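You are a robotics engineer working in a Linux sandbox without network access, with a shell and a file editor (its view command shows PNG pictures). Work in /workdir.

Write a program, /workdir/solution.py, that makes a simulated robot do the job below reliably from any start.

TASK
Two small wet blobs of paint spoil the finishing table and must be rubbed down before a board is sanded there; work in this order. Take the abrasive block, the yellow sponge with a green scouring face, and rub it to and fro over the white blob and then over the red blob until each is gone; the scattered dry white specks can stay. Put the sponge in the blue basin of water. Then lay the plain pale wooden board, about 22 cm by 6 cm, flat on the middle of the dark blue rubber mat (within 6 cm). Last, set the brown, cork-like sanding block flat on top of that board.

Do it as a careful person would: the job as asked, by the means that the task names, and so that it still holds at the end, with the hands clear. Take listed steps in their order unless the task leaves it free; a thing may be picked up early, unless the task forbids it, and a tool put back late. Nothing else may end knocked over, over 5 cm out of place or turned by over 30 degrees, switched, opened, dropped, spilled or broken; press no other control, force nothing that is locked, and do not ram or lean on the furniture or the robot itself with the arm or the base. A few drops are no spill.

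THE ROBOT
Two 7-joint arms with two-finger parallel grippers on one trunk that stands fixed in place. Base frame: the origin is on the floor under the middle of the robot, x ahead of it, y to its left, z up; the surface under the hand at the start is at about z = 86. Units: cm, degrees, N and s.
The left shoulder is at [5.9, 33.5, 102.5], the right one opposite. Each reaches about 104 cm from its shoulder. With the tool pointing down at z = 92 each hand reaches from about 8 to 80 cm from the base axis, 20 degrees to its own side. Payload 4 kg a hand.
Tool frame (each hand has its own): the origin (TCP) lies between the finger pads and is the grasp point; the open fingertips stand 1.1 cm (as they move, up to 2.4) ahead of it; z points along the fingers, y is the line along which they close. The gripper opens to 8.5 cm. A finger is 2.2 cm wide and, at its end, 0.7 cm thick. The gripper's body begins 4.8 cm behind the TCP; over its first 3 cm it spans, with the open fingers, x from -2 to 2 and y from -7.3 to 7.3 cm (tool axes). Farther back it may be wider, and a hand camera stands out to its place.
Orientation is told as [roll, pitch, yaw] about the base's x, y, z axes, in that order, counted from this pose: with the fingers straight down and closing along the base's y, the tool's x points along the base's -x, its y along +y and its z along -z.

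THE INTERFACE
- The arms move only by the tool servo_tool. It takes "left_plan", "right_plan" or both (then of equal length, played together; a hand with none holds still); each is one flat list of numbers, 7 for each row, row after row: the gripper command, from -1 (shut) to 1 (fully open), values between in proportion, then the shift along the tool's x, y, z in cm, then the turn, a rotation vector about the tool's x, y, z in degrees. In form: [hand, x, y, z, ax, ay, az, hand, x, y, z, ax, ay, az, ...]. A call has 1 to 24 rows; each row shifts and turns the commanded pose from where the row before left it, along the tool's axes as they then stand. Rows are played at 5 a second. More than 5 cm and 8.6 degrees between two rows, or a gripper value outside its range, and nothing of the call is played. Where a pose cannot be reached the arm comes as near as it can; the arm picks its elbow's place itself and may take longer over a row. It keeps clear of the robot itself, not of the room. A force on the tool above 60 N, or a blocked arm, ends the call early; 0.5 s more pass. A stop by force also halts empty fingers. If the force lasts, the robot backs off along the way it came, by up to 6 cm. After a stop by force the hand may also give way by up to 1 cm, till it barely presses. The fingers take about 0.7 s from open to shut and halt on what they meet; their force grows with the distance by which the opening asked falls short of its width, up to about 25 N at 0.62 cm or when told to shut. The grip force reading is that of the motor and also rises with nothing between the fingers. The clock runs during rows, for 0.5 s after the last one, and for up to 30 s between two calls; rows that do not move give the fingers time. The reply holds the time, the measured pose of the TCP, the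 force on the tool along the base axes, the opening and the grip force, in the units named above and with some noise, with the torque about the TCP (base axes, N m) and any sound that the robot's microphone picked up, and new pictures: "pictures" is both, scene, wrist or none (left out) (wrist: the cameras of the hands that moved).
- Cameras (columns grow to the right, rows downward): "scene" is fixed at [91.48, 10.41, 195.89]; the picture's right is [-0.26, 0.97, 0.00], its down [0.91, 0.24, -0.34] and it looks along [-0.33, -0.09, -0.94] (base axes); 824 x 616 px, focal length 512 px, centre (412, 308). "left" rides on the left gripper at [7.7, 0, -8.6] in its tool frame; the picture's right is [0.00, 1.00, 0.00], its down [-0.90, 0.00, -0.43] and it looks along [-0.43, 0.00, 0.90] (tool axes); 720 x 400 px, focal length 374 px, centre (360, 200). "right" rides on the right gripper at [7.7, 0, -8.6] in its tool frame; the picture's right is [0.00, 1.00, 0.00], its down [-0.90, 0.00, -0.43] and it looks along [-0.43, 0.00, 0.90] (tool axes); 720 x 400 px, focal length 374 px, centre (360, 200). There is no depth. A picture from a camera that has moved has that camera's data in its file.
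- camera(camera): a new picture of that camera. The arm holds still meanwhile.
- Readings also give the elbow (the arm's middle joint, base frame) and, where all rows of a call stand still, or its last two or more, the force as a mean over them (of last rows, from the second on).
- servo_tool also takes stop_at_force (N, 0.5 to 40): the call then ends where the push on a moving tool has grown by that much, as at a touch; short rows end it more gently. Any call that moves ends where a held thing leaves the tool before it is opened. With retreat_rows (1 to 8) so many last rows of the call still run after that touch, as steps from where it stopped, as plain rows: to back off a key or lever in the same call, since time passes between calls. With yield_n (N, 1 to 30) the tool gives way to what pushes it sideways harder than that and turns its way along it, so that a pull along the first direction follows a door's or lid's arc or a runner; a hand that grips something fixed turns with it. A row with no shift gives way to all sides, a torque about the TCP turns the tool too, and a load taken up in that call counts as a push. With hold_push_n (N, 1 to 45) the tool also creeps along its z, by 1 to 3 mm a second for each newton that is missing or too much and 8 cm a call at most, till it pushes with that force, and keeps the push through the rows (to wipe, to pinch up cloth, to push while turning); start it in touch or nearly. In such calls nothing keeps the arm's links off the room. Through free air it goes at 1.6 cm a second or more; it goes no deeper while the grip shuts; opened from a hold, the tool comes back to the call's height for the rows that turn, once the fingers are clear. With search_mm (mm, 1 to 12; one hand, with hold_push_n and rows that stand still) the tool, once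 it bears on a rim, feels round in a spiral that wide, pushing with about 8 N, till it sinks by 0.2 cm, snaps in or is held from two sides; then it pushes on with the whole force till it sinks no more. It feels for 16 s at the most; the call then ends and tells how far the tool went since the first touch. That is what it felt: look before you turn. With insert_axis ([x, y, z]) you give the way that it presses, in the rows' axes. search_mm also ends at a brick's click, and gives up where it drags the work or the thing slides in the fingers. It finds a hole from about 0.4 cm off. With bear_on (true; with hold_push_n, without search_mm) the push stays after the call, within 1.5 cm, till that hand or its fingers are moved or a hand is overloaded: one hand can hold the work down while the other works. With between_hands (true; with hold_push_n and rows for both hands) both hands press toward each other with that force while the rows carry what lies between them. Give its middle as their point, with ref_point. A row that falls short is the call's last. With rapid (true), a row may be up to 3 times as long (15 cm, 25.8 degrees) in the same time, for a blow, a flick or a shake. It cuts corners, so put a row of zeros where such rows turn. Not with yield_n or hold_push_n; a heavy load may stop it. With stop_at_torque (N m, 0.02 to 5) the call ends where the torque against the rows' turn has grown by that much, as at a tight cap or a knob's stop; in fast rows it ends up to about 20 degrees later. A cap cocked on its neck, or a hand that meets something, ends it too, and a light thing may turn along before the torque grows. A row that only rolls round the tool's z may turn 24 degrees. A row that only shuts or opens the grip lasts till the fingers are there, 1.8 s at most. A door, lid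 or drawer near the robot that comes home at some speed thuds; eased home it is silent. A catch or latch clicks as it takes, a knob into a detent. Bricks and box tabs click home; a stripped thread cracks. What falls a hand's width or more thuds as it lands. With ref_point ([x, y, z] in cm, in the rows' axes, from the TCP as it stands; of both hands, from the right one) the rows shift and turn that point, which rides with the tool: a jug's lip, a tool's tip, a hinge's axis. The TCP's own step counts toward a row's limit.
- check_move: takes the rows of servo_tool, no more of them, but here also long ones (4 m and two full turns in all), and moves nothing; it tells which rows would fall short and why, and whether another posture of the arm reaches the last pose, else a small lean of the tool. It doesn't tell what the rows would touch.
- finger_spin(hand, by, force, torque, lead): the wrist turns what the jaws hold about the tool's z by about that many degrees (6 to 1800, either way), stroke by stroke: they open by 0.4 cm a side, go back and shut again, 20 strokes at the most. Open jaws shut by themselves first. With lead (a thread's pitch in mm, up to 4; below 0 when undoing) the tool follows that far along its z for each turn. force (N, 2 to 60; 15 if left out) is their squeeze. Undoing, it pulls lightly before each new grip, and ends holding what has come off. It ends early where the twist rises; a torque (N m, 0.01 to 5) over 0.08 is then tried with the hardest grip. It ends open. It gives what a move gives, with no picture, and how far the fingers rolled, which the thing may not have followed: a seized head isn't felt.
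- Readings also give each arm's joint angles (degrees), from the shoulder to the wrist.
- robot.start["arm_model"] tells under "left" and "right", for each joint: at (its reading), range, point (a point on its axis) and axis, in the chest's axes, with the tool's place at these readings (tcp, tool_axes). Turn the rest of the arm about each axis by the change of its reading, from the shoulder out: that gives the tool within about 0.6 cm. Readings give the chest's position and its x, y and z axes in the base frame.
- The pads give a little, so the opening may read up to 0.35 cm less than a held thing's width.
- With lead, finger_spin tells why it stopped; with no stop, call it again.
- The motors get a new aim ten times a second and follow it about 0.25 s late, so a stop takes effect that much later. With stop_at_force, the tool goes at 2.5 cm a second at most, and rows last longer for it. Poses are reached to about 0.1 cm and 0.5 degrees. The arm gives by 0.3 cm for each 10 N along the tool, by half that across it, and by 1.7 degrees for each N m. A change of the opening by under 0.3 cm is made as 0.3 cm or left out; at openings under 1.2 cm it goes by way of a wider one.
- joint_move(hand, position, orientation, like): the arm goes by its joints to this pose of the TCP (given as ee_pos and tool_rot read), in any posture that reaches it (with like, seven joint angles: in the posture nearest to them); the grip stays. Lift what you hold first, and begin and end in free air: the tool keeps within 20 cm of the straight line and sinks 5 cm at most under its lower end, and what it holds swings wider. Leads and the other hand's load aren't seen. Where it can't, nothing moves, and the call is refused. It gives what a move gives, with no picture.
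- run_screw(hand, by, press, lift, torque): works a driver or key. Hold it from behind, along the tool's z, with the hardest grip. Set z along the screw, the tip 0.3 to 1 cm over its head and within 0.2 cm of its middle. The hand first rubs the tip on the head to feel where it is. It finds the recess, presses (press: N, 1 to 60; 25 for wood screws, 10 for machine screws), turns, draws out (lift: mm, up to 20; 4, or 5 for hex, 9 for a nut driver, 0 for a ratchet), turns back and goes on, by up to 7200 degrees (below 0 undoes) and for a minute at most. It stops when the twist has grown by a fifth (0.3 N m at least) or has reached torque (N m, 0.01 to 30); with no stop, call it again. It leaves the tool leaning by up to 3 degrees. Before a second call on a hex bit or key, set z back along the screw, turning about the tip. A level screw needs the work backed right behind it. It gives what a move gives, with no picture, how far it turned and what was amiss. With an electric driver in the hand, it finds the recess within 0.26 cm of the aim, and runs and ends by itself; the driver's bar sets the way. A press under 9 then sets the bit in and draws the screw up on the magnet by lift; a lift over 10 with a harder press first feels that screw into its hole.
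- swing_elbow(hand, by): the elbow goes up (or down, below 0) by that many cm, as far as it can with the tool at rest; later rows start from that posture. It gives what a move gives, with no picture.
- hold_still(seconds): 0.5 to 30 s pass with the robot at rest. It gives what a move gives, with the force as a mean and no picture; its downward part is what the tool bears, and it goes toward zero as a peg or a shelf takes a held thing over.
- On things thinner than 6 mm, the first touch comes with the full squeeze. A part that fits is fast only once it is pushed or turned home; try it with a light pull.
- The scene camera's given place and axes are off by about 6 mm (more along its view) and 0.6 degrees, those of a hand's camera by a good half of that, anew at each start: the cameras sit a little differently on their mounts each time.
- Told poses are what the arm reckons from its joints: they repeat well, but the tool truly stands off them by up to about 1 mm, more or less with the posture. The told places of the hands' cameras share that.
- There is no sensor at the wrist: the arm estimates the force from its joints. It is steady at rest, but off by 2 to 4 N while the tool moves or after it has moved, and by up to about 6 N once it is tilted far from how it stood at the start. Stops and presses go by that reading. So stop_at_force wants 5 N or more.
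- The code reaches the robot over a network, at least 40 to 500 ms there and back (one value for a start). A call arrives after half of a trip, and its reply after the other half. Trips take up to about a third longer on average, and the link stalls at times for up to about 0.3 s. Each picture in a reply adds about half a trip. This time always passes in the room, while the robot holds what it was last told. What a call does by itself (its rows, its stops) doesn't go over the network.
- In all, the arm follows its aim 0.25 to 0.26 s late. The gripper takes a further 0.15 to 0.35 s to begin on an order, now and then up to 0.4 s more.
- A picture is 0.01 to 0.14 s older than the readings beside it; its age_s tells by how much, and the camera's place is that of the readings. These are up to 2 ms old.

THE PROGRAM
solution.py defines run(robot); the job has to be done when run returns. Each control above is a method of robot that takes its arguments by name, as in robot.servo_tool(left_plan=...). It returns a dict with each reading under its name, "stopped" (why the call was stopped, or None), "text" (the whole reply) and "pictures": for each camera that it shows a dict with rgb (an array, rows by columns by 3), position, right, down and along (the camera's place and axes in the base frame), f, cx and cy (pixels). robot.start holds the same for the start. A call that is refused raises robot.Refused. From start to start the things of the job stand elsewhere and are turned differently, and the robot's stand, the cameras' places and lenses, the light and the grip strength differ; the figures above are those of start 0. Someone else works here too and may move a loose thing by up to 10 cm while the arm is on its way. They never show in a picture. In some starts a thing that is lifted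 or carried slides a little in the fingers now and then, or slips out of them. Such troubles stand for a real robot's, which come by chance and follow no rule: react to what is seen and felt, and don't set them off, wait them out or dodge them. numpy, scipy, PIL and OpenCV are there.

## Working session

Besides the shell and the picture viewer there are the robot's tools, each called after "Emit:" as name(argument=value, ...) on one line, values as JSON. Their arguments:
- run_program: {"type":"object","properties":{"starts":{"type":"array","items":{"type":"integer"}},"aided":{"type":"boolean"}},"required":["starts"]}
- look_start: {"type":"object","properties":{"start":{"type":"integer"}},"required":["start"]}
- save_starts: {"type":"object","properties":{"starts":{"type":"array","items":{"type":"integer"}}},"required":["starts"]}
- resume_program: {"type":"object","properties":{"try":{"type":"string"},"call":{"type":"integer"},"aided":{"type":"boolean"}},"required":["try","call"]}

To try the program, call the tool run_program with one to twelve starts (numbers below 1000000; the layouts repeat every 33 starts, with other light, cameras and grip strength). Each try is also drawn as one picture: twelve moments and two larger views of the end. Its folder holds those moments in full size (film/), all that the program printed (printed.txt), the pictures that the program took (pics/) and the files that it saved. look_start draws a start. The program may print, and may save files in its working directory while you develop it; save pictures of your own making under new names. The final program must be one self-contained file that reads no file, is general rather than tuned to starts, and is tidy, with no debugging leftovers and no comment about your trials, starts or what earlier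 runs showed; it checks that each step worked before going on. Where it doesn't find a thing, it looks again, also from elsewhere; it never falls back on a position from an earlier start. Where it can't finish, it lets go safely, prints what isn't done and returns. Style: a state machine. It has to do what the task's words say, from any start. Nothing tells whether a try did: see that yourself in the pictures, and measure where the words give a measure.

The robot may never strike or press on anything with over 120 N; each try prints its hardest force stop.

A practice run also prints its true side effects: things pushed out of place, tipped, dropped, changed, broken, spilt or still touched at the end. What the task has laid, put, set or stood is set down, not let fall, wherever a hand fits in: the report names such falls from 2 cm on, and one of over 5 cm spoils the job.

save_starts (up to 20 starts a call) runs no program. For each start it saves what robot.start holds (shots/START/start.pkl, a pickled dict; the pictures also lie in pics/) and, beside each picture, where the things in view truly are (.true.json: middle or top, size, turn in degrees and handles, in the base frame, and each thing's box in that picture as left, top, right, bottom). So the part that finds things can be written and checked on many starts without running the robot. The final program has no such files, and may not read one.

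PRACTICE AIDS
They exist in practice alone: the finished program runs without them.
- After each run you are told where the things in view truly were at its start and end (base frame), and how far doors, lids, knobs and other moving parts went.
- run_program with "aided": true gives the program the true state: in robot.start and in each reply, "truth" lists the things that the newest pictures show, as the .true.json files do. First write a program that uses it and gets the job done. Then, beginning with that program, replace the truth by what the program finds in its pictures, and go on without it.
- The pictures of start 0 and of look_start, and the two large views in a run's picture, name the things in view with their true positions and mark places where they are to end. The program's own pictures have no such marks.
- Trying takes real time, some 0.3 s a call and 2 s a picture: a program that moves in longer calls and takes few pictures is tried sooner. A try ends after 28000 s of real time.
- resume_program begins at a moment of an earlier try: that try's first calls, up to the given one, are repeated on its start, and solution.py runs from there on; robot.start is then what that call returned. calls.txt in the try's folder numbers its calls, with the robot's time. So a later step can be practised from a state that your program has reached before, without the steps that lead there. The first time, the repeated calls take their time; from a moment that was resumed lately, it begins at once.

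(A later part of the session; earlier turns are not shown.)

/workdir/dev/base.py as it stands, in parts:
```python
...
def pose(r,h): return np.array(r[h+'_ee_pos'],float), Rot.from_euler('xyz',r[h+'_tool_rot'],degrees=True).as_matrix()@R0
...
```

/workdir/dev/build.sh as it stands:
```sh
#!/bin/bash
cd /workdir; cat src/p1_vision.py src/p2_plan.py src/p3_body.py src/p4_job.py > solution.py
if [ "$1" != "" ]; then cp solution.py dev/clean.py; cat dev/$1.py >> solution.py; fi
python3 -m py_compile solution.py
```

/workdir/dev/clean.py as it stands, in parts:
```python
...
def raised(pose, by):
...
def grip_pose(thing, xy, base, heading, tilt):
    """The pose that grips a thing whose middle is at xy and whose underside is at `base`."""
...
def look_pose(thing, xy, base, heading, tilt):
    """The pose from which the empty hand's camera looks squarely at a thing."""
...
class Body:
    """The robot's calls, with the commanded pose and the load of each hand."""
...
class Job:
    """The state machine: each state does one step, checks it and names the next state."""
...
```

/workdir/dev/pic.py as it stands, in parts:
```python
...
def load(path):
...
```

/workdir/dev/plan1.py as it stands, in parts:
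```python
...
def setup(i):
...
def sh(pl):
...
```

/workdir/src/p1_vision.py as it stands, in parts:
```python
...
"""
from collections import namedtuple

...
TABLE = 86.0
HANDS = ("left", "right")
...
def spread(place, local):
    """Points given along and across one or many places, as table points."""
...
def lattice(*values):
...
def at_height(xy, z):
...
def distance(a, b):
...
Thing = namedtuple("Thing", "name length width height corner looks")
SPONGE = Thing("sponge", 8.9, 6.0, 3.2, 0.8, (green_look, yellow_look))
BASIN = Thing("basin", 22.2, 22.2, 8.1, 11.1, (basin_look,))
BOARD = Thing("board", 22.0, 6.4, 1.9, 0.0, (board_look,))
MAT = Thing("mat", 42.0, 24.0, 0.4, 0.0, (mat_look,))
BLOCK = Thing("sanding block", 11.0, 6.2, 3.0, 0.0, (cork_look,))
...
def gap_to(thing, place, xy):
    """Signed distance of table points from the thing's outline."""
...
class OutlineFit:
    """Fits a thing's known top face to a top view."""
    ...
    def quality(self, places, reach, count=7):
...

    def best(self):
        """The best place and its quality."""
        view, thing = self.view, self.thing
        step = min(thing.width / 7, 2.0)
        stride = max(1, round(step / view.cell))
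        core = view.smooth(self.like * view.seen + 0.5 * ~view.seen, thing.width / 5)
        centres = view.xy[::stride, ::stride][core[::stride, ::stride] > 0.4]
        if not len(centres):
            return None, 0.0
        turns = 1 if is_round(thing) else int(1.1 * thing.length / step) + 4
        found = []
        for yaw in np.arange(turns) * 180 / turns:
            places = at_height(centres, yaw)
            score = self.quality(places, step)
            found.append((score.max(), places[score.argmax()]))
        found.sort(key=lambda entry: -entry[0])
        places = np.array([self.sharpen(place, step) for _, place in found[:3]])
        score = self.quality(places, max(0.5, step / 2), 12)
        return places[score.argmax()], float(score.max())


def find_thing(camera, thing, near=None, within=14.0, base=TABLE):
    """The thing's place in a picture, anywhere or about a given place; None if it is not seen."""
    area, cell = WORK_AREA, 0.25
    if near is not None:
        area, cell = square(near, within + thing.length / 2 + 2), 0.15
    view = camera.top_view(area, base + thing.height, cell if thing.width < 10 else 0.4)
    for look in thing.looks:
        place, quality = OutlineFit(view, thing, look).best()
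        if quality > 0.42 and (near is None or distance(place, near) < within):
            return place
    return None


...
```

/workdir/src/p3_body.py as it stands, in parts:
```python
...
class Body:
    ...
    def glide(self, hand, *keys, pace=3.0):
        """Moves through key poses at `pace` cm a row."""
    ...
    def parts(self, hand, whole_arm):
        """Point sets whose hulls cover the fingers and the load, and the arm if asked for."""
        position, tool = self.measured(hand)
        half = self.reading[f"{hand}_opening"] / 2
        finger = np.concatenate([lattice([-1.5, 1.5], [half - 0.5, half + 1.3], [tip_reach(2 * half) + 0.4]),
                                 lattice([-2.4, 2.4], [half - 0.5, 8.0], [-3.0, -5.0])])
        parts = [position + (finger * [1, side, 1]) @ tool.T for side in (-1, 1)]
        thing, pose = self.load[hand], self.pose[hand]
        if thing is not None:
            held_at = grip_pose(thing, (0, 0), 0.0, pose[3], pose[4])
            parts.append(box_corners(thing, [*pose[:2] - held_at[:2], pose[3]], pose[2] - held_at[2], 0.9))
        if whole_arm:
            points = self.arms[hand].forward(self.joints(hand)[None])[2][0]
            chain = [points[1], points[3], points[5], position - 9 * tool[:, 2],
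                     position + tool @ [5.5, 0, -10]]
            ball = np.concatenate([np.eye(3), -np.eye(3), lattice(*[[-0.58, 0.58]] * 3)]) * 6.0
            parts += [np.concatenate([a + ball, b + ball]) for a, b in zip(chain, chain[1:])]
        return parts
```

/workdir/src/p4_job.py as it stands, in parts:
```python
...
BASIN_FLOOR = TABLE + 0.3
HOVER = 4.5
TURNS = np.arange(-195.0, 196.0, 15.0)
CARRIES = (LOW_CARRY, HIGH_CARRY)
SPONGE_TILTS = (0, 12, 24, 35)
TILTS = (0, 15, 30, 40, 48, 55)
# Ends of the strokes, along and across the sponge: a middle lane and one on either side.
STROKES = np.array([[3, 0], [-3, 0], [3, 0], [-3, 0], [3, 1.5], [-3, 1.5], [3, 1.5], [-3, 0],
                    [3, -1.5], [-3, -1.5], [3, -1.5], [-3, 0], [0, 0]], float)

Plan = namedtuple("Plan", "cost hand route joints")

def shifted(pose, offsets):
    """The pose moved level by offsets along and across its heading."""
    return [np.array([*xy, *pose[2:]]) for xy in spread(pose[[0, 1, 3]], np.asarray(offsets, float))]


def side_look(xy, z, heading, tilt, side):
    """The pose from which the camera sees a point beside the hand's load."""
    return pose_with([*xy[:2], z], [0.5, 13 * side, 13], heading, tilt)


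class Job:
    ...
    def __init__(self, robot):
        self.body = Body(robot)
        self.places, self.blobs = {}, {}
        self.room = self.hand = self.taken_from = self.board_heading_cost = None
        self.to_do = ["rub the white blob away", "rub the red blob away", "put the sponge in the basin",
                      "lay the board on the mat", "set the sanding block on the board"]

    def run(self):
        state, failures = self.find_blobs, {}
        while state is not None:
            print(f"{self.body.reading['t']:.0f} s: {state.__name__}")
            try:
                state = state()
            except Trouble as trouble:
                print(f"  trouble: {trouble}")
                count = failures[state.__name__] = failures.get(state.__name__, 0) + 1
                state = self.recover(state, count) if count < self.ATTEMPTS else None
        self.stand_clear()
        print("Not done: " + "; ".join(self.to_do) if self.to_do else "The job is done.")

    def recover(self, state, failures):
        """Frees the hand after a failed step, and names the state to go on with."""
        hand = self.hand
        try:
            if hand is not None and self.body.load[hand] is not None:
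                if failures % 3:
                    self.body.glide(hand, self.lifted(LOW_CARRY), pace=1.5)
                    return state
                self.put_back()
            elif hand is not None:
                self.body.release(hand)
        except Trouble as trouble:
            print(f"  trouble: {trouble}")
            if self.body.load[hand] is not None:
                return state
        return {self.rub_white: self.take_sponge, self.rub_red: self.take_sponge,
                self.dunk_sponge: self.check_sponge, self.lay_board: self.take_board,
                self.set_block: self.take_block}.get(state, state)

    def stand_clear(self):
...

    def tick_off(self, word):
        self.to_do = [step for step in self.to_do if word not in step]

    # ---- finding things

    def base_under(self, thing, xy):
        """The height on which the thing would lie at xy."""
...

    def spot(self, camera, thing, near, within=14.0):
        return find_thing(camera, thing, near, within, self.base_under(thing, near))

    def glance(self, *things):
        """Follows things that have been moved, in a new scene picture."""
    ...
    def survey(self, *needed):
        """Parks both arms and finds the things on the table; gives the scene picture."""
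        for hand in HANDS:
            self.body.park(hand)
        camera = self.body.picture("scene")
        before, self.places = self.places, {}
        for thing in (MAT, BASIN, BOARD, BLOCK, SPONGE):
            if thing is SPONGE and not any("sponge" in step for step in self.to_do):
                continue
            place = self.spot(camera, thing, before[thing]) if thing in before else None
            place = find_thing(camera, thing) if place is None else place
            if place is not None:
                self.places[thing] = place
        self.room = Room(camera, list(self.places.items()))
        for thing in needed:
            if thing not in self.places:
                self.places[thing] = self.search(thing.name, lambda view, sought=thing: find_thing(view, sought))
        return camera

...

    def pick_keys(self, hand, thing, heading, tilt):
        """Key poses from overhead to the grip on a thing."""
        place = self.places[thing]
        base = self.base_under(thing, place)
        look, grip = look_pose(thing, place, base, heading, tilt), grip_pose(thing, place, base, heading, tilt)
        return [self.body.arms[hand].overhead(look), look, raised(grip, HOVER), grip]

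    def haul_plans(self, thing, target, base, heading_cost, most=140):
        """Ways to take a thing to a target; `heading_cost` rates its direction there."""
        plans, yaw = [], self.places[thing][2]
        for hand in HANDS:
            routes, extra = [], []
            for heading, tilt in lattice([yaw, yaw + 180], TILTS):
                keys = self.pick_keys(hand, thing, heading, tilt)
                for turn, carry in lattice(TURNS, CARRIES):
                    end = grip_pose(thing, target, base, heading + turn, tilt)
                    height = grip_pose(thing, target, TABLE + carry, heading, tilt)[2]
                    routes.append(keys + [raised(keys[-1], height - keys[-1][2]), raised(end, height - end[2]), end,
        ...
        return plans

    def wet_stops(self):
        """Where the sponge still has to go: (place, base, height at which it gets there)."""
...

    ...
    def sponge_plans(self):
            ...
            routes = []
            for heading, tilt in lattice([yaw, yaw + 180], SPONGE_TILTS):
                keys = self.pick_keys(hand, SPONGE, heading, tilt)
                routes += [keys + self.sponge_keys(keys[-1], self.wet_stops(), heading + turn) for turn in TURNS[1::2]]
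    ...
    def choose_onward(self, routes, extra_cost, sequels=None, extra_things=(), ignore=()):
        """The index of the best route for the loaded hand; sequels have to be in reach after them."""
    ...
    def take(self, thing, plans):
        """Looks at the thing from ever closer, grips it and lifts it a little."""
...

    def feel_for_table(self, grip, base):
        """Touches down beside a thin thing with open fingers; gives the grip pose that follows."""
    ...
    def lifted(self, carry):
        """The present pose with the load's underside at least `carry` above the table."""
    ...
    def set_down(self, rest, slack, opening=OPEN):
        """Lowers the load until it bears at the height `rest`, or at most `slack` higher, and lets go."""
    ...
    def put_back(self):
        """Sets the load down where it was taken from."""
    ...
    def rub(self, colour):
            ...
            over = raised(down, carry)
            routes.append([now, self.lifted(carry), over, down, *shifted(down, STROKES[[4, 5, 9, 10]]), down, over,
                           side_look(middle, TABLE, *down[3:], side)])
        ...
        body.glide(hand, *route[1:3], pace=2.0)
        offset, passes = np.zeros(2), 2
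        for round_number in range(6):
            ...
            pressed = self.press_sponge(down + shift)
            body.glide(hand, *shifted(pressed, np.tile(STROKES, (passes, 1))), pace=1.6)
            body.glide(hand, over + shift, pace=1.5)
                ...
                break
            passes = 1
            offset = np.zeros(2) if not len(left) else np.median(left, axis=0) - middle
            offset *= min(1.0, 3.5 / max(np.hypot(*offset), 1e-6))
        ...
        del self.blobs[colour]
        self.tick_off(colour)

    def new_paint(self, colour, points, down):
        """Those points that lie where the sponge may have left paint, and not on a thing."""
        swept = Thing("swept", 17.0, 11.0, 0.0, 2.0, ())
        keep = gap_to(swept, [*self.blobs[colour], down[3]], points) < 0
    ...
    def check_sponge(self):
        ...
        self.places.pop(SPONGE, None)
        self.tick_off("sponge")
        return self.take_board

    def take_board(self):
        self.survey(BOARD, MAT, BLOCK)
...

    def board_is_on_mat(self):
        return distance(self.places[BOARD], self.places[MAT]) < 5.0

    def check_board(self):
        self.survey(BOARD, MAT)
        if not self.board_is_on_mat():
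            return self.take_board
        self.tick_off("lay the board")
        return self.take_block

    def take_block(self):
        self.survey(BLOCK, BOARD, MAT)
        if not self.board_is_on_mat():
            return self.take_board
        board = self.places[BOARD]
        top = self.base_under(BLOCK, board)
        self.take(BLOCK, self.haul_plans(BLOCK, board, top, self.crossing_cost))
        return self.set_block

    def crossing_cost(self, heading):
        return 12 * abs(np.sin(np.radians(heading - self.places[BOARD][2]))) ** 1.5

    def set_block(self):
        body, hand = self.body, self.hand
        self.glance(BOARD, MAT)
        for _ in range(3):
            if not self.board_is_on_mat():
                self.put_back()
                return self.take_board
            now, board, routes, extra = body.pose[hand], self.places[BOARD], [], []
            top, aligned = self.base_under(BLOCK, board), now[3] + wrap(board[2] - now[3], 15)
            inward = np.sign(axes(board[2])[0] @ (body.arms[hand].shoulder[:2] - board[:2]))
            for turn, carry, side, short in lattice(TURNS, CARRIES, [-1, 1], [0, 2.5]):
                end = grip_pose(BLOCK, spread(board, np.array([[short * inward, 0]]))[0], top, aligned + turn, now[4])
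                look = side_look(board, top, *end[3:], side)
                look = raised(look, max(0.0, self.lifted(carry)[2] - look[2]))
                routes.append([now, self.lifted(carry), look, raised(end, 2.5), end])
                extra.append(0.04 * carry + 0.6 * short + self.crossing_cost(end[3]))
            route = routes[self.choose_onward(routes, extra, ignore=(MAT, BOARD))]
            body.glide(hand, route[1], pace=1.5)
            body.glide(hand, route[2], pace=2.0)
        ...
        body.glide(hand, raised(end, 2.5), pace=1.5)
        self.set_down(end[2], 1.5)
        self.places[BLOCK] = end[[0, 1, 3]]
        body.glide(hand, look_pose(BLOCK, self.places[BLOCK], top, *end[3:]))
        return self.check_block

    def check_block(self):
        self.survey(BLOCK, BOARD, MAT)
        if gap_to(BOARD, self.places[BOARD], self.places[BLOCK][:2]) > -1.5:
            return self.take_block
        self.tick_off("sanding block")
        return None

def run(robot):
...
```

View /workdir/view/a.png

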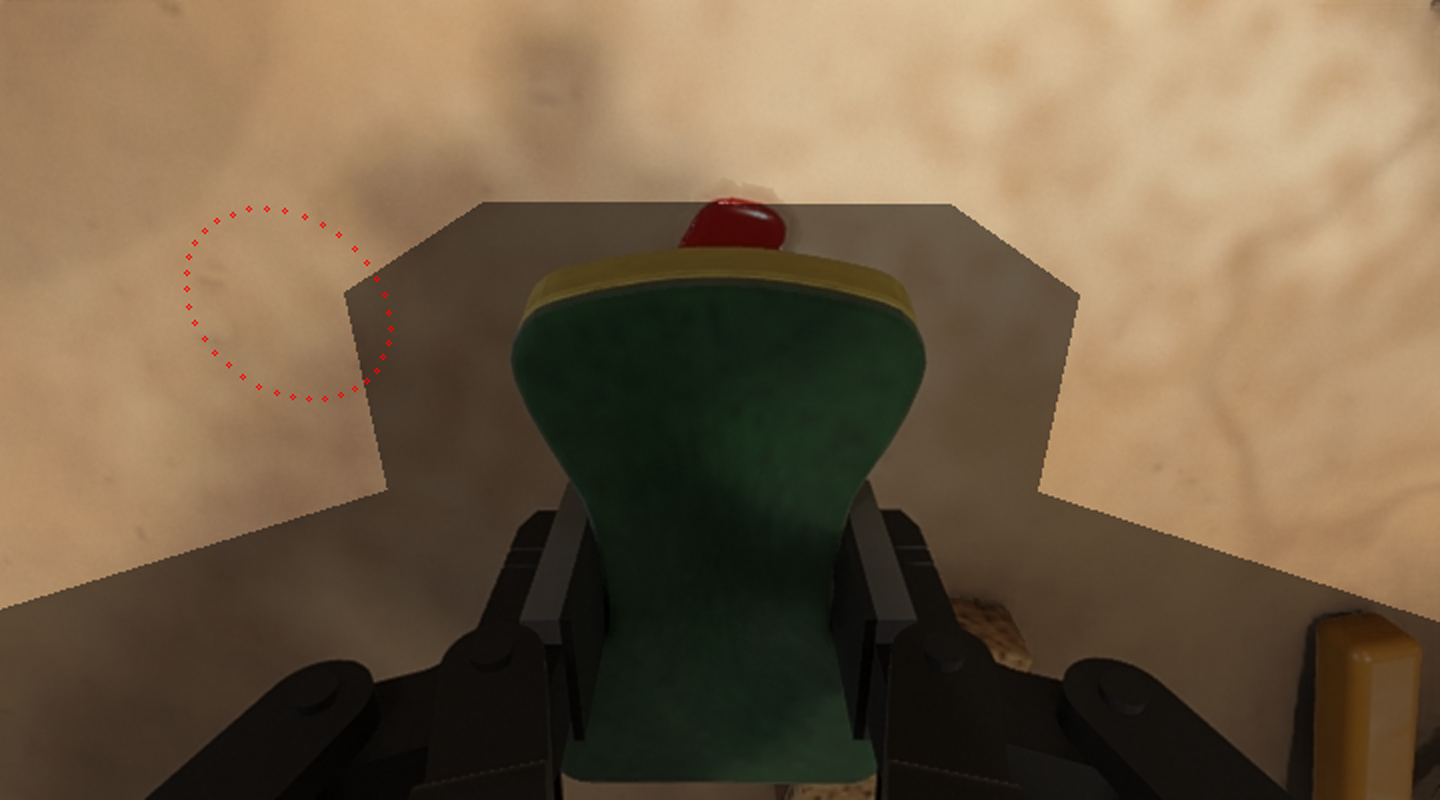

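```bash
cd /workdir && python3 - <<'E'
p='src/p4_job.py'; s=open(p).read()
def rep(a,b,n=1):
    global s
    assert s.count(a)>=1,(a,s.count(a))
    if n==1: assert s.count(a)==1,(a,s.count(a))
    s=s.replace(a,b)
rep('''STROKES = np.array([[3, 0], [-3, 0], [3, 0], [-3, 0], [3, 1.5], [-3, 1.5], [3, 1.5], [-3, 0],
                    [3, -1.5], [-3, -1.5], [3, -1.5], [-3, 0], [0, 0]], float)
''','''STROKES = np.array([[1, 0], [-1, 0], [1, 0], [-1, 1], [1, 1], [-1, 0], [1, -1], [-1, -1], [0, 0]]) * [5.5, 1.5]

STEPS = {"white": "rub the white blob away", "red": "rub the red blob away",
         SPONGE: "put the sponge in the basin", BOARD: "lay the board on the mat",
         BLOCK: "set the sanding block on the board"}
''')
rep("[0.5, 13 * side, 13]","[0.5, 15.5 * side, 14]")
rep("STROKES[[4, 5, 9, 10]]","STROKES[[3, 4, 6, 7]]")
rep('''        self.room = self.hand = self.taken_from = self.board_heading_cost = None
        self.to_do = ["rub the white blob away", "rub the red blob away", "put the sponge in the basin",
                      "lay the board on the mat", "set the sanding block on the board"]
''','''        self.room = self.hand = self.taken_from = self.stopover = None
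        self.block_costs = np.zeros(12)
        self.done = set()
''')
a=s.index("    def run(self):"); b=s.index("    def recover(")
s=s[:a]+'''    def run(self):
        state, visits = self.find_blobs, Counter()
        try:
            while state is not None and visits[state] < self.ATTEMPTS:
                print(f"{self.body.reading['t']:.0f} s: {state.__name__}")
                visits[state] += 1
                try:
                    state = state()
                except Trouble as trouble:
                    print(f"  trouble: {trouble}")
                    state = self.recover(state, visits[state])
        finally:
            self.stand_clear()
            left = [text for step, text in STEPS.items() if step not in self.done]
            print("Not done: " + "; ".join(left) if left else "The job is done.")

'''+s[b:]
rep("def recover(self, state, failures):","def recover(self, state, visits):")
rep("if failures % 3:","if visits % 3:")
rep('''self.lay_board: self.take_board,
                self.set_block: self.take_block}''','''self.lay_board: self.take_board,
                self.set_block: self.take_block, self.stop_over: self.check_board}''')
rep('''    def tick_off(self, word):
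        self.to_do = [step for step in self.to_do if word not in step]

''','')
rep('''            if thing is SPONGE and not any("sponge" in step for step in self.to_do):''','''            if thing is SPONGE and SPONGE in self.done:''')
rep("self.tick_off(colour)","self.done.add(colour)")
rep('self.tick_off("sponge")',"self.done.add(SPONGE)")
rep('''    def spot(self, camera, thing, near, within=14.0):
        return find_thing(camera, thing, near, within, self.base_under(thing, near))
''','''    def spot(self, camera, thing, near):
        """The thing's place in a picture: where it is expected if it fits there, else round about."""
        base = self.base_under(thing, near)
        place = find_thing(camera, thing, near, 2.5, base, 0.55)
        return find_thing(camera, thing, near, 14.0, base) if place is None else place
''')
rep('''    def haul_plans(self, thing, target, base, heading_cost, most=140):
        """Ways to take a thing to a target; `heading_cost` rates its direction there."""
        plans, yaw = [], self.places[thing][2]
        for hand in HANDS:
            routes, extra = [], []
            for heading, tilt in lattice([yaw, yaw + 180], TILTS):
                keys = self.pick_keys(hand, thing, heading, tilt)
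''','''    def haul_plans(self, thing, place, target, base, heading_cost, most=140):
        """Ways to take a thing from a place to a target; `heading_cost` rates its direction there."""
        plans = []
        for hand in HANDS:
            routes, extra = [], []
            for heading, tilt in lattice([place[2], place[2] + 180], TILTS):
                keys = self.pick_keys(hand, thing, place, heading, tilt)
''')
rep('''    def pick_keys(self, hand, thing, heading, tilt):
        """Key poses from overhead to the grip on a thing."""
        place = self.places[thing]
''','''    def pick_keys(self, hand, thing, place, heading, tilt):
        """Key poses from overhead to the grip on a thing."""
''')
rep("self.pick_keys(hand, SPONGE, heading, tilt)","self.pick_keys(hand, SPONGE, self.places[SPONGE], heading, tilt)")
rep('''    def wet_stops(self):''','''    def best_stopover(self, thing, target, base, heading_cost):
        """A free place on the way where the grip can be changed: the cost, the place and the ways there."""
        start, best = self.places[thing], (np.inf, None, [])
        spots = lattice(np.arange(44.0, 77, 4), np.arange(-36.0, 37, 4))
        way = target[:2] - spots
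        spots = at_height(spots, np.degrees(np.arctan2(way[:, 1], way[:, 0])))
        ground = lattice(np.linspace(-1, 1, 7) * (thing.length / 2 + 2), np.linspace(-6, 6, 5))
        self.room.things = list(self.places.items())
        risk = self.room.risk(at_height(at_height(spread(spots, ground), TABLE), 0.0), (thing,)).max(-1)
        spots = spots[(risk < 0.15) & (np.linalg.norm(spots[:, :2] - start[:2], axis=1) > 8)]
        middle = (start[:2] + target[:2]) / 2
        for _ in range(4):
            if not len(spots) or best[0] < 2 * COSTLY:
                break
            spot = spots[np.linalg.norm(spots[:, :2] - middle, axis=1).argmin()]
            spots = spots[np.linalg.norm(spots[:, :2] - spot[:2], axis=1) > 11]
            there = self.haul_plans(thing, start, spot, TABLE, lambda heading, yaw=spot[2]: crossing_cost(heading, yaw))
            cost = least_cost(there) + least_cost(self.haul_plans(thing, spot, target, base, heading_cost))
            if cost < best[0]:
                best = cost, spot, there
        return best

    def wet_stops(self):''')
rep('''def shifted(pose, offsets):''','''def least_cost(plans):
    return min((plan.cost for plan in plans), default=np.inf)


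def crossing_cost(heading, yaw):
    """The cost of laying a thing at an angle to a wanted direction."""
    return 12 * abs(np.sin(np.radians(heading - yaw))) ** 1.5


def shifted(pose, offsets):''')
rep("HOVER = 4.5\n","HOVER = 4.5\nCOSTLY = 4.0\n")
rep('''    def feel_for_table(self''','''    def take_for(self, thing, target, base, heading_cost, in_the_way=False):
        """Takes a thing with a grip that serves at the target, else for a stopover; tells which."""
        plans = [] if in_the_way else self.haul_plans(thing, self.places[thing], target, base, heading_cost)
        direct = True
        if least_cost(plans) > COSTLY:
            cost, self.stopover, there = self.best_stopover(thing, target, base, heading_cost)
            if cost + 1 < least_cost(plans):
                plans, direct = there, False
        self.take(thing, plans)
        return direct

    def feel_for_table(self''')
a=s.index("    def take_board(self):"); b=s.index("    def set_block(self):")
s=s[:a]+'''    def board_is_on_mat(self):
        return distance(self.places[BOARD], self.places[MAT]) < 4.8

    def block_is_on_board(self, inset):
        return gap_to(BOARD, self.places[BOARD], self.places[BLOCK][:2]) < -inset

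    def board_cost(self, heading):
        """How awkward it is to bring the block to a board that lies in this direction."""
        return self.block_costs[round(heading / 15) % 12]

    def block_cost(self, heading):
        return crossing_cost(heading, self.places[BOARD][2])

    def take_board(self):
        self.survey(BOARD, MAT, BLOCK)
        middle, base = self.places[MAT], TABLE + MAT.height
        if self.block_is_on_board(-1.0):
            self.take_for(BLOCK, middle, base + BOARD.height, lambda heading: 0.0, in_the_way=True)
            return self.stop_over
        self.block_costs[:] = 6.0
        for plan in self.haul_plans(BLOCK, self.places[BLOCK], middle, base + BOARD.height, lambda heading: 0.0, 250):
            sector = round(plan.route[-1, 3] / 15) % 12
            self.block_costs[sector] = min(self.block_costs[sector], plan.cost)
        return self.lay_board if self.take_for(BOARD, middle, base, self.board_cost) else self.stop_over

    def carry_routes(self, thing, xy, base, heading_cost):
        """Routes that take the load down on a point, and what each costs beyond the motion."""
        now, routes, extra = self.body.pose[self.hand], [], []
        for turn, carry in lattice(TURNS, CARRIES):
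            end = grip_pose(thing, xy, base, now[3] + turn, now[4])
            routes.append([now, self.lifted(carry), raised(end, TABLE + carry - base), end])
            extra.append(0.04 * carry + heading_cost(end[3]))
        return routes, np.array(extra)

    def lay(self, thing, end, base):
        """Sets the load down in the pose `end` and draws back from it."""
        self.set_down(end[2], 1.5)
        self.places[thing] = end[[0, 1, 3]]
        self.body.glide(self.hand, look_pose(thing, self.places[thing], base, *end[3:]))

    def stop_over(self):
        body, hand, thing = self.body, self.hand, self.body.load[self.hand]
        routes, extra = self.carry_routes(thing, self.stopover, TABLE,
                                          lambda heading: crossing_cost(heading, self.stopover[2]))
        route = routes[self.choose_onward(routes, extra)]
        body.glide(hand, route[1], pace=1.5)
        body.glide(hand, route[2], pace=2.0)
        self.lay(thing, route[3], TABLE)
        return self.check_board

    def lay_board(self):
        body, hand, base = self.body, self.hand, TABLE + MAT.height
        self.glance(MAT, BLOCK, BASIN)
        for _ in range(3):
            middle = self.places[MAT][:2]
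            inward = body.arms[hand].shoulder[:2] - middle
            routes, extra = self.carry_routes(BOARD, middle, base, self.board_cost)
            nearer, _ = self.carry_routes(BOARD, middle + 2.5 * inward / np.hypot(*inward), base, self.board_cost)
            route = (routes + nearer)[self.choose_onward(routes + nearer, np.append(extra, extra + 1.5), ignore=(MAT,))]
            body.glide(hand, route[1], pace=1.5)
            body.glide(hand, route[2], pace=2.0)
            self.glance(MAT)
            if distance(self.places[MAT], middle) < 2.0:
                break
        self.lay(BOARD, route[3], base)
        return self.check_board

    def check_board(self):
        self.survey(BOARD, MAT)
        if not self.board_is_on_mat():
            self.done.discard(BOARD)
            return self.take_board
        self.done.add(BOARD)
        return self.take_block

    def take_block(self):
        self.survey(BLOCK, BOARD, MAT)
        if not self.board_is_on_mat():
            return self.check_board
        board = self.places[BOARD]
        direct = self.take_for(BLOCK, board, self.base_under(BLOCK, board), self.block_cost)
        return self.set_block if direct else self.stop_over

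'''+s[b:]
rep('''                self.put_back()
                return self.take_board''','''                self.put_back()
                return self.check_board''')
rep("self.crossing_cost(end[3])","self.block_cost(end[3])")
rep('''        self.set_down(end[2], 1.5)
        self.places[BLOCK] = end[[0, 1, 3]]
        body.glide(hand, look_pose(BLOCK, self.places[BLOCK], top, *end[3:]))
''','''        self.lay(BLOCK, end, top)
''')
rep('''        if gap_to(BOARD, self.places[BOARD], self.places[BLOCK][:2]) > -1.5:
            return self.take_block
        self.tick_off("sanding block")
''','''        if not (self.board_is_on_mat() and self.block_is_on_board(1.5)):
            return self.check_board
        self.done.add(BLOCK)
''')
rep("offset, passes = np.zeros(2), 2","offset = np.zeros(2)")
rep("np.tile(STROKES, (passes, 1))","np.tile(STROKES, (2, 1))")
rep("            passes = 1\n","")
rep('Thing("swept", 17.0, 11.0','Thing("swept", 21.0, 11.0')
open(p,'w').write(s)

p='src/p1_vision.py'; s=open(p).read()
rep("from collections import namedtuple","from collections import Counter, namedtuple")
rep("def find_thing(camera, thing, near=None, within=14.0, base=TABLE):","def find_thing(camera, thing, near=None, within=14.0, base=TABLE, least=0.42):")
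rep('''        place, quality = OutlineFit(view, thing, look).best()
        if quality > 0.42 and (near is None or distance(place, near) < within):''','''        place, quality = OutlineFit(view, thing, look).best(near, within)
        if quality > least:''')
rep('''    def best(self):
        """The best place and its quality."""''','''    def best(self, near=None, within=np.inf):
        """The best place, anywhere or near a given one, and its quality."""''')
rep('''        if not len(centres):
            return None, 0.0''','''        if near is not None:
            centres = centres[np.linalg.norm(centres - near[:2], axis=1) < within]
        if not len(centres):
            return None, 0.0''')
open(p,'w').write(s)
p='src/p3_body.py'; s=open(p).read()
rep("pose[2] - held_at[2], 0.9))","pose[2] - held_at[2], 0.6))")
open(p,'w').write(s)
E
dev/build.sh
cat > dev/plan2.py <<'E'
import sys; sys.path.insert(0,'dev')
from plan1 import *
import plan1
for i in map(int,sys.argv[1:]):
    j=setup(i); t=time.time()
    j.places.pop(SPONGE)
    mid=j.places[MAT]; j.block_costs[:]=6
    for p in j.haul_plans(BLOCK,j.places[BLOCK],mid,88.3,lambda h:0.,250):
        k=round(p.route[-1,3]/15)%12; j.block_costs[k]=min(j.block_costs[k],p.cost)
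    b,p=sh(j.haul_plans(BOARD,j.places[BOARD],mid,86.4,j.board_cost))
    c='-';d=''
    if p:
        j.places[BOARD]=np.array([*mid[:2],p.route[-1,3]])
        pl=j.haul_plans(BLOCK,j.places[BLOCK],mid,88.3,j.block_cost)
        c,_=sh(pl)
        if least_cost(pl)>COSTLY:
            cost,spot,there=j.best_stopover(BLOCK,mid,88.3,j.block_cost)
            d='\n     stop %.1f %s %s | %s'%(cost,spot,sh(there)[0],sh(j.haul_plans(BLOCK,spot,mid,88.3,j.block_cost))[0] if spot is not None else '')
    print(i,b,'|',c,'%.0fs'%(time.time()-t),d,flush=True)
E
(python3 dev/plan2.py $(seq 0 16) > /tmp/a.txt 2>&1 &  python3 dev/plan2.py $(seq 17 32) > /tmp/b.txt 2>&1; wait); cat /tmp/a.txt /tmp/b.txt
```

```text
0 r c4.0 t30 h60>15 z6 q[-29, -30, -17, 70, 66] | r c2.9 t30 h0>15 z7 q[39, -30, 27, 71, -76] 1s 
1 r c3.8 t30 h0>15 z6 q[23, 0, 14, 53, -29] | r c2.9 t30 h142>22 z7 q[-33, -60, -13, 95, 115] 1s 
2 r c3.5 t40 h88>28 z6 q[-28, -30, -22, 91, 92] | r c2.3 t40 h146>26 z13 q[-8, -60, -7, 96, 98] 1s 
3 r c7.2 t30 h93>18 z6 q[-32, -30, -15, 94, 97] | NONE 3s 
     stop 3.9 [ 56. -12.  -2.] r c2.4 t0 h6>-9 z12 q[53, 0, 0, 90, -47] | r c1.5 t30 h-1>13 z7 q[36, 0, 21, 57, -46]
4 r c4.8 t40 h0>0 z6 q[59, 30, 33, 42, -46] | r c3.3 t40 h127>7 z7 q[-30, -60, -19, 86, 101] 1s 
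5 r c5.3 t40 h76>31 z6 q[-24, -30, -19, 87, 79] | r c4.2 t40 h110>35 z7 q[-28, -30, -38, 88, 114] 3s 
     stop 5.8 [64. -8. -8.] l c3.3 t15 h-70>-10 z13 q[61, 0, -3, 71, 10] | r c2.5 t40 h-7>22 z7 q[65, 30, 25, 51, -57]
6 r c2.9 t30 h79>19 z6 q[-27, -30, -12, 91, 82] | r c2.2 t30 h104>14 z13 q[-20, -30, -24, 84, 98] 2s 
7 r c4.9 t40 h63>33 z6 q[-29, 0, -40, 88, 95] | r c3.9 t40 h68>38 z13 q[36, 30, -32, 60, 75] 1s 
8 r c4.0 t30 h86>41 z6 q[-32, -30, -12, 97, 92] | r c3.1 t30 h97>37 z13 q[-24, -30, -36, 84, 97] 2s 
9 r c8.1 t40 h-71>-11 z12 q[22, 0, 40, 84, -99] | NONE 2s 
     stop 3.7 [ 56. -24.  10.] r c1.9 t0 h14>14 z6 q[27, 0, 0, 87, -13] | r c1.8 t40 h9>-5 z7 q[10, 0, 0, 35, 0]
10 r c3.5 t30 h85>40 z6 q[-15, 0, -29, 92, 101] | r c2.9 t40 h137>47 z13 q[0, -30, -27, 92, 110] 2s 
11 r c3.9 t30 h0>15 z6 q[13, 0, 8, 51, -17] | r c2.5 t30 h121>16 z13 q[-29, -30, -22, 95, 120] 2s 
12 r c7.2 t30 h0>-30 z6 q[23, 0, 14, 53, -29] | NONE 3s 
     stop 3.1 [ 56. -20. -12.] r c1.7 t0 h32>-13 z6 q[46, 0, 0, 87, -14] | r c1.3 t30 h-12>-27 z7 q[30, 0, 23, 59, -51]
13 r c7.2 t30 h0>15 z6 q[11, 0, 7, 50, -14] | NONE 3s 
     stop 2.4 [ 56. -28.  35.] r c0.8 t0 h3>33 z6 q[21, 0, 0, 87, -18] | r c1.6 t30 h34>19 z7 q[-39, -30, -21, 59, 52]
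14 r c8.3 t55 h78>18 z6 q[-47, -60, -8, 91, 84] | NONE 2s 
     stop 4.5 [ 72. -12.  -0.] r c1.9 t15 h44>-1 z13 q[31, 0, -3, 71, 13] | r c2.6 t55 h0>14 z7 q[35, 0, 65, 31, -83]
15 r c10.5 t48 h0>15 z6 q[30, 0, 43, 33, -59] | r c7.8 t40 h32>2 z7 q[73, 0, -146, -49, 123] 2s 
     stop 4.6 [ 68. -12. -24.] r c1.9 t15 h32>-28 z13 q[53, 0, 6, 72, -22] | r c2.7 t55 h-24>20 z7 q[50, 0, 60, 66, -100]
16 l c6.4 t48 h0>0 z6 q[62, -30, 67, 85, -91] | r c3.9 t40 h153>3 z7 q[-28, -60, -8, 105, 119] 1s 
17 r c5.0 t48 h73>28 z6 q[-58, -60, -10, 82, 83] | r c3.1 t48 h14>29 z13 q[58, -30, 63, 69, -90] 1s 
18 r c3.1 t30 h0>15 z6 q[63, 30, 21, 55, -41] | r c1.8 t30 h119>14 z13 q[-3, -30, -23, 84, 96] 2s 
19 r c4.0 t30 h-64>-4 z6 q[13, 0, 30, 78, -82] | r c3.1 t30 h127>-8 z7 q[0, 0, -24, 98, 128] 2s 
20 r c5.2 t40 h0>30 z6 q[30, 0, 28, 43, -45] | r c2.9 t40 h98>23 z13 q[-12, 0, -37, 90, 116] 1s 
21 r c3.5 t30 h0>15 z6 q[11, 0, 7, 50, -14] | r c2.6 t30 h124>19 z13 q[4, 0, -26, 96, 121] 2s 
22 r c5.2 t30 h0>-45 z6 q[23, 0, 14, 53, -29] | l c3.8 t55 h-135>-45 z13 q[-7, -60, -21, 78, 94] 1s 
23 r c3.5 t30 h0>15 z6 q[63, 30, 21, 55, -41] | r c2.6 t30 h111>21 z13 q[-2, -30, -30, 77, 89] 2s 
24 r c4.4 t48 h84>24 z6 q[-17, -30, -26, 84, 82] | r c2.8 t48 h99>24 z13 q[-16, 0, -42, 93, 122] 1s 
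25 r c7.7 t40 h-81>-6 z6 q[51, 60, 0, 99, -84] | r c7.3 t40 h15>0 z13 q[49, -30, 35, 61, -78] 3s 
     stop 3.9 [ 68.  -8. -21.] r c2.3 t15 h15>-15 z13 q[56, 0, 10, 74, -43] | r c1.6 t40 h-20>-5 z7 q[43, 0, 39, 68, -75]
26 r c3.8 t30 h0>15 z6 q[20, 0, 12, 52, -25] | r c2.8 t40 h98>8 z13 q[-3, 0, -39, 84, 109] 1s 
27 r c3.8 t30 h82>22 z6 q[-33, -30, -13, 92, 89] | r c2.7 t30 h111>21 z7 q[-9, -30, -28, 81, 95] 2s 
28 l c3.6 t15 h0>90 z6 q[15, 0, 4, 85, -15] | r c2.9 t48 h11>86 z13 q[24, 0, 15, 40, -21] 2s 
29 r c4.5 t30 h0>30 z6 q[13, 0, 8, 51, -17] | r c3.3 t30 h176>26 z13 q[0, -60, 5, 110, 119] 1s 
30 r c4.2 t30 h0>0 z6 q[23, 0, 14, 53, -29] | r c3.2 t30 h157>7 z13 q[-11, -60, 2, 104, 110] 1s 
31 r c3.4 t40 h69>39 z6 q[-33, 0, -39, 92, 104] | r c2.0 t40 h113>38 z13 q[-24, -30, -30, 89, 111] 2s 
32 r c5.5 t30 h-78>12 z6 q[40, 30, 14, 95, -92] | r c3.9 t30 h-166>-346 z13 q[11, -30, -2, 113, 152] 1s 
```

```bash
cd /workdir && cat > dev/dbg.py <<'E'


np.set_printoptions(precision=1, suppress=True, linewidth=200)
_call = Body.call
_n = [0]
def call(self, control, **arguments):
    r = _call(self, control, **arguments); _n[0] += 1
    if r.get("stopped") and "stop_at_force" not in arguments or r.get("stopped") and "touch" not in r["stopped"] and "push" not in r["stopped"]:
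        print("   #%d STOP %s" % (_n[0], r["stopped"]))
    for line in r.get("text", "").splitlines():
        if "sound" in line.lower() or "heard" in line.lower(): print("   #%d %s" % (_n[0], line))
    return r
Body.call = call
_lower = Body.lower
def lower(self, hand, z, force):
    t = _lower(self, hand, z, force)
    if t is not None: print("   #%d touch %.2f (to %.2f) F%s" % (_n[0], t, z, self.reading[hand + "_wrist_force"]))
    return t
Body.lower = lower
_open = Body.set_opening
def set_opening(self, hand, o):
    _open(self, hand, o)
    if o < 7: print("   #%d grip %s op %.2f f %.1f at %s" % (_n[0], hand, self.reading[hand + "_opening"], self.reading[hand + "_grip_force"], self.pose[hand]))
Body.set_opening = set_opening
_spot = Job.spot
def spot(self, camera, thing, near):
    p = _spot(self, camera, thing, near)
    if camera.rgb.shape[0] == 400 or p is None or distance(p, near) > 1.0: print("   #%d %s %s: %s -> %s" % (_n[0], "hand" if camera.rgb.shape[0] == 400 else "scene", thing.name, np.array(near), p))
    return p
Job.spot = spot
_press = Job.press_sponge
def press(self, rub):
    p = _press(self, rub); print("   #%d press z %.2f F %s gf %.1f" % (_n[0], p[2], self.body.reading.get(self.hand + "_mean force"), self.body.reading[self.hand + "_grip_force"])); return p
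Job.press_sponge = press
E
dev/build.sh dbg
```

```text
(no output)
```

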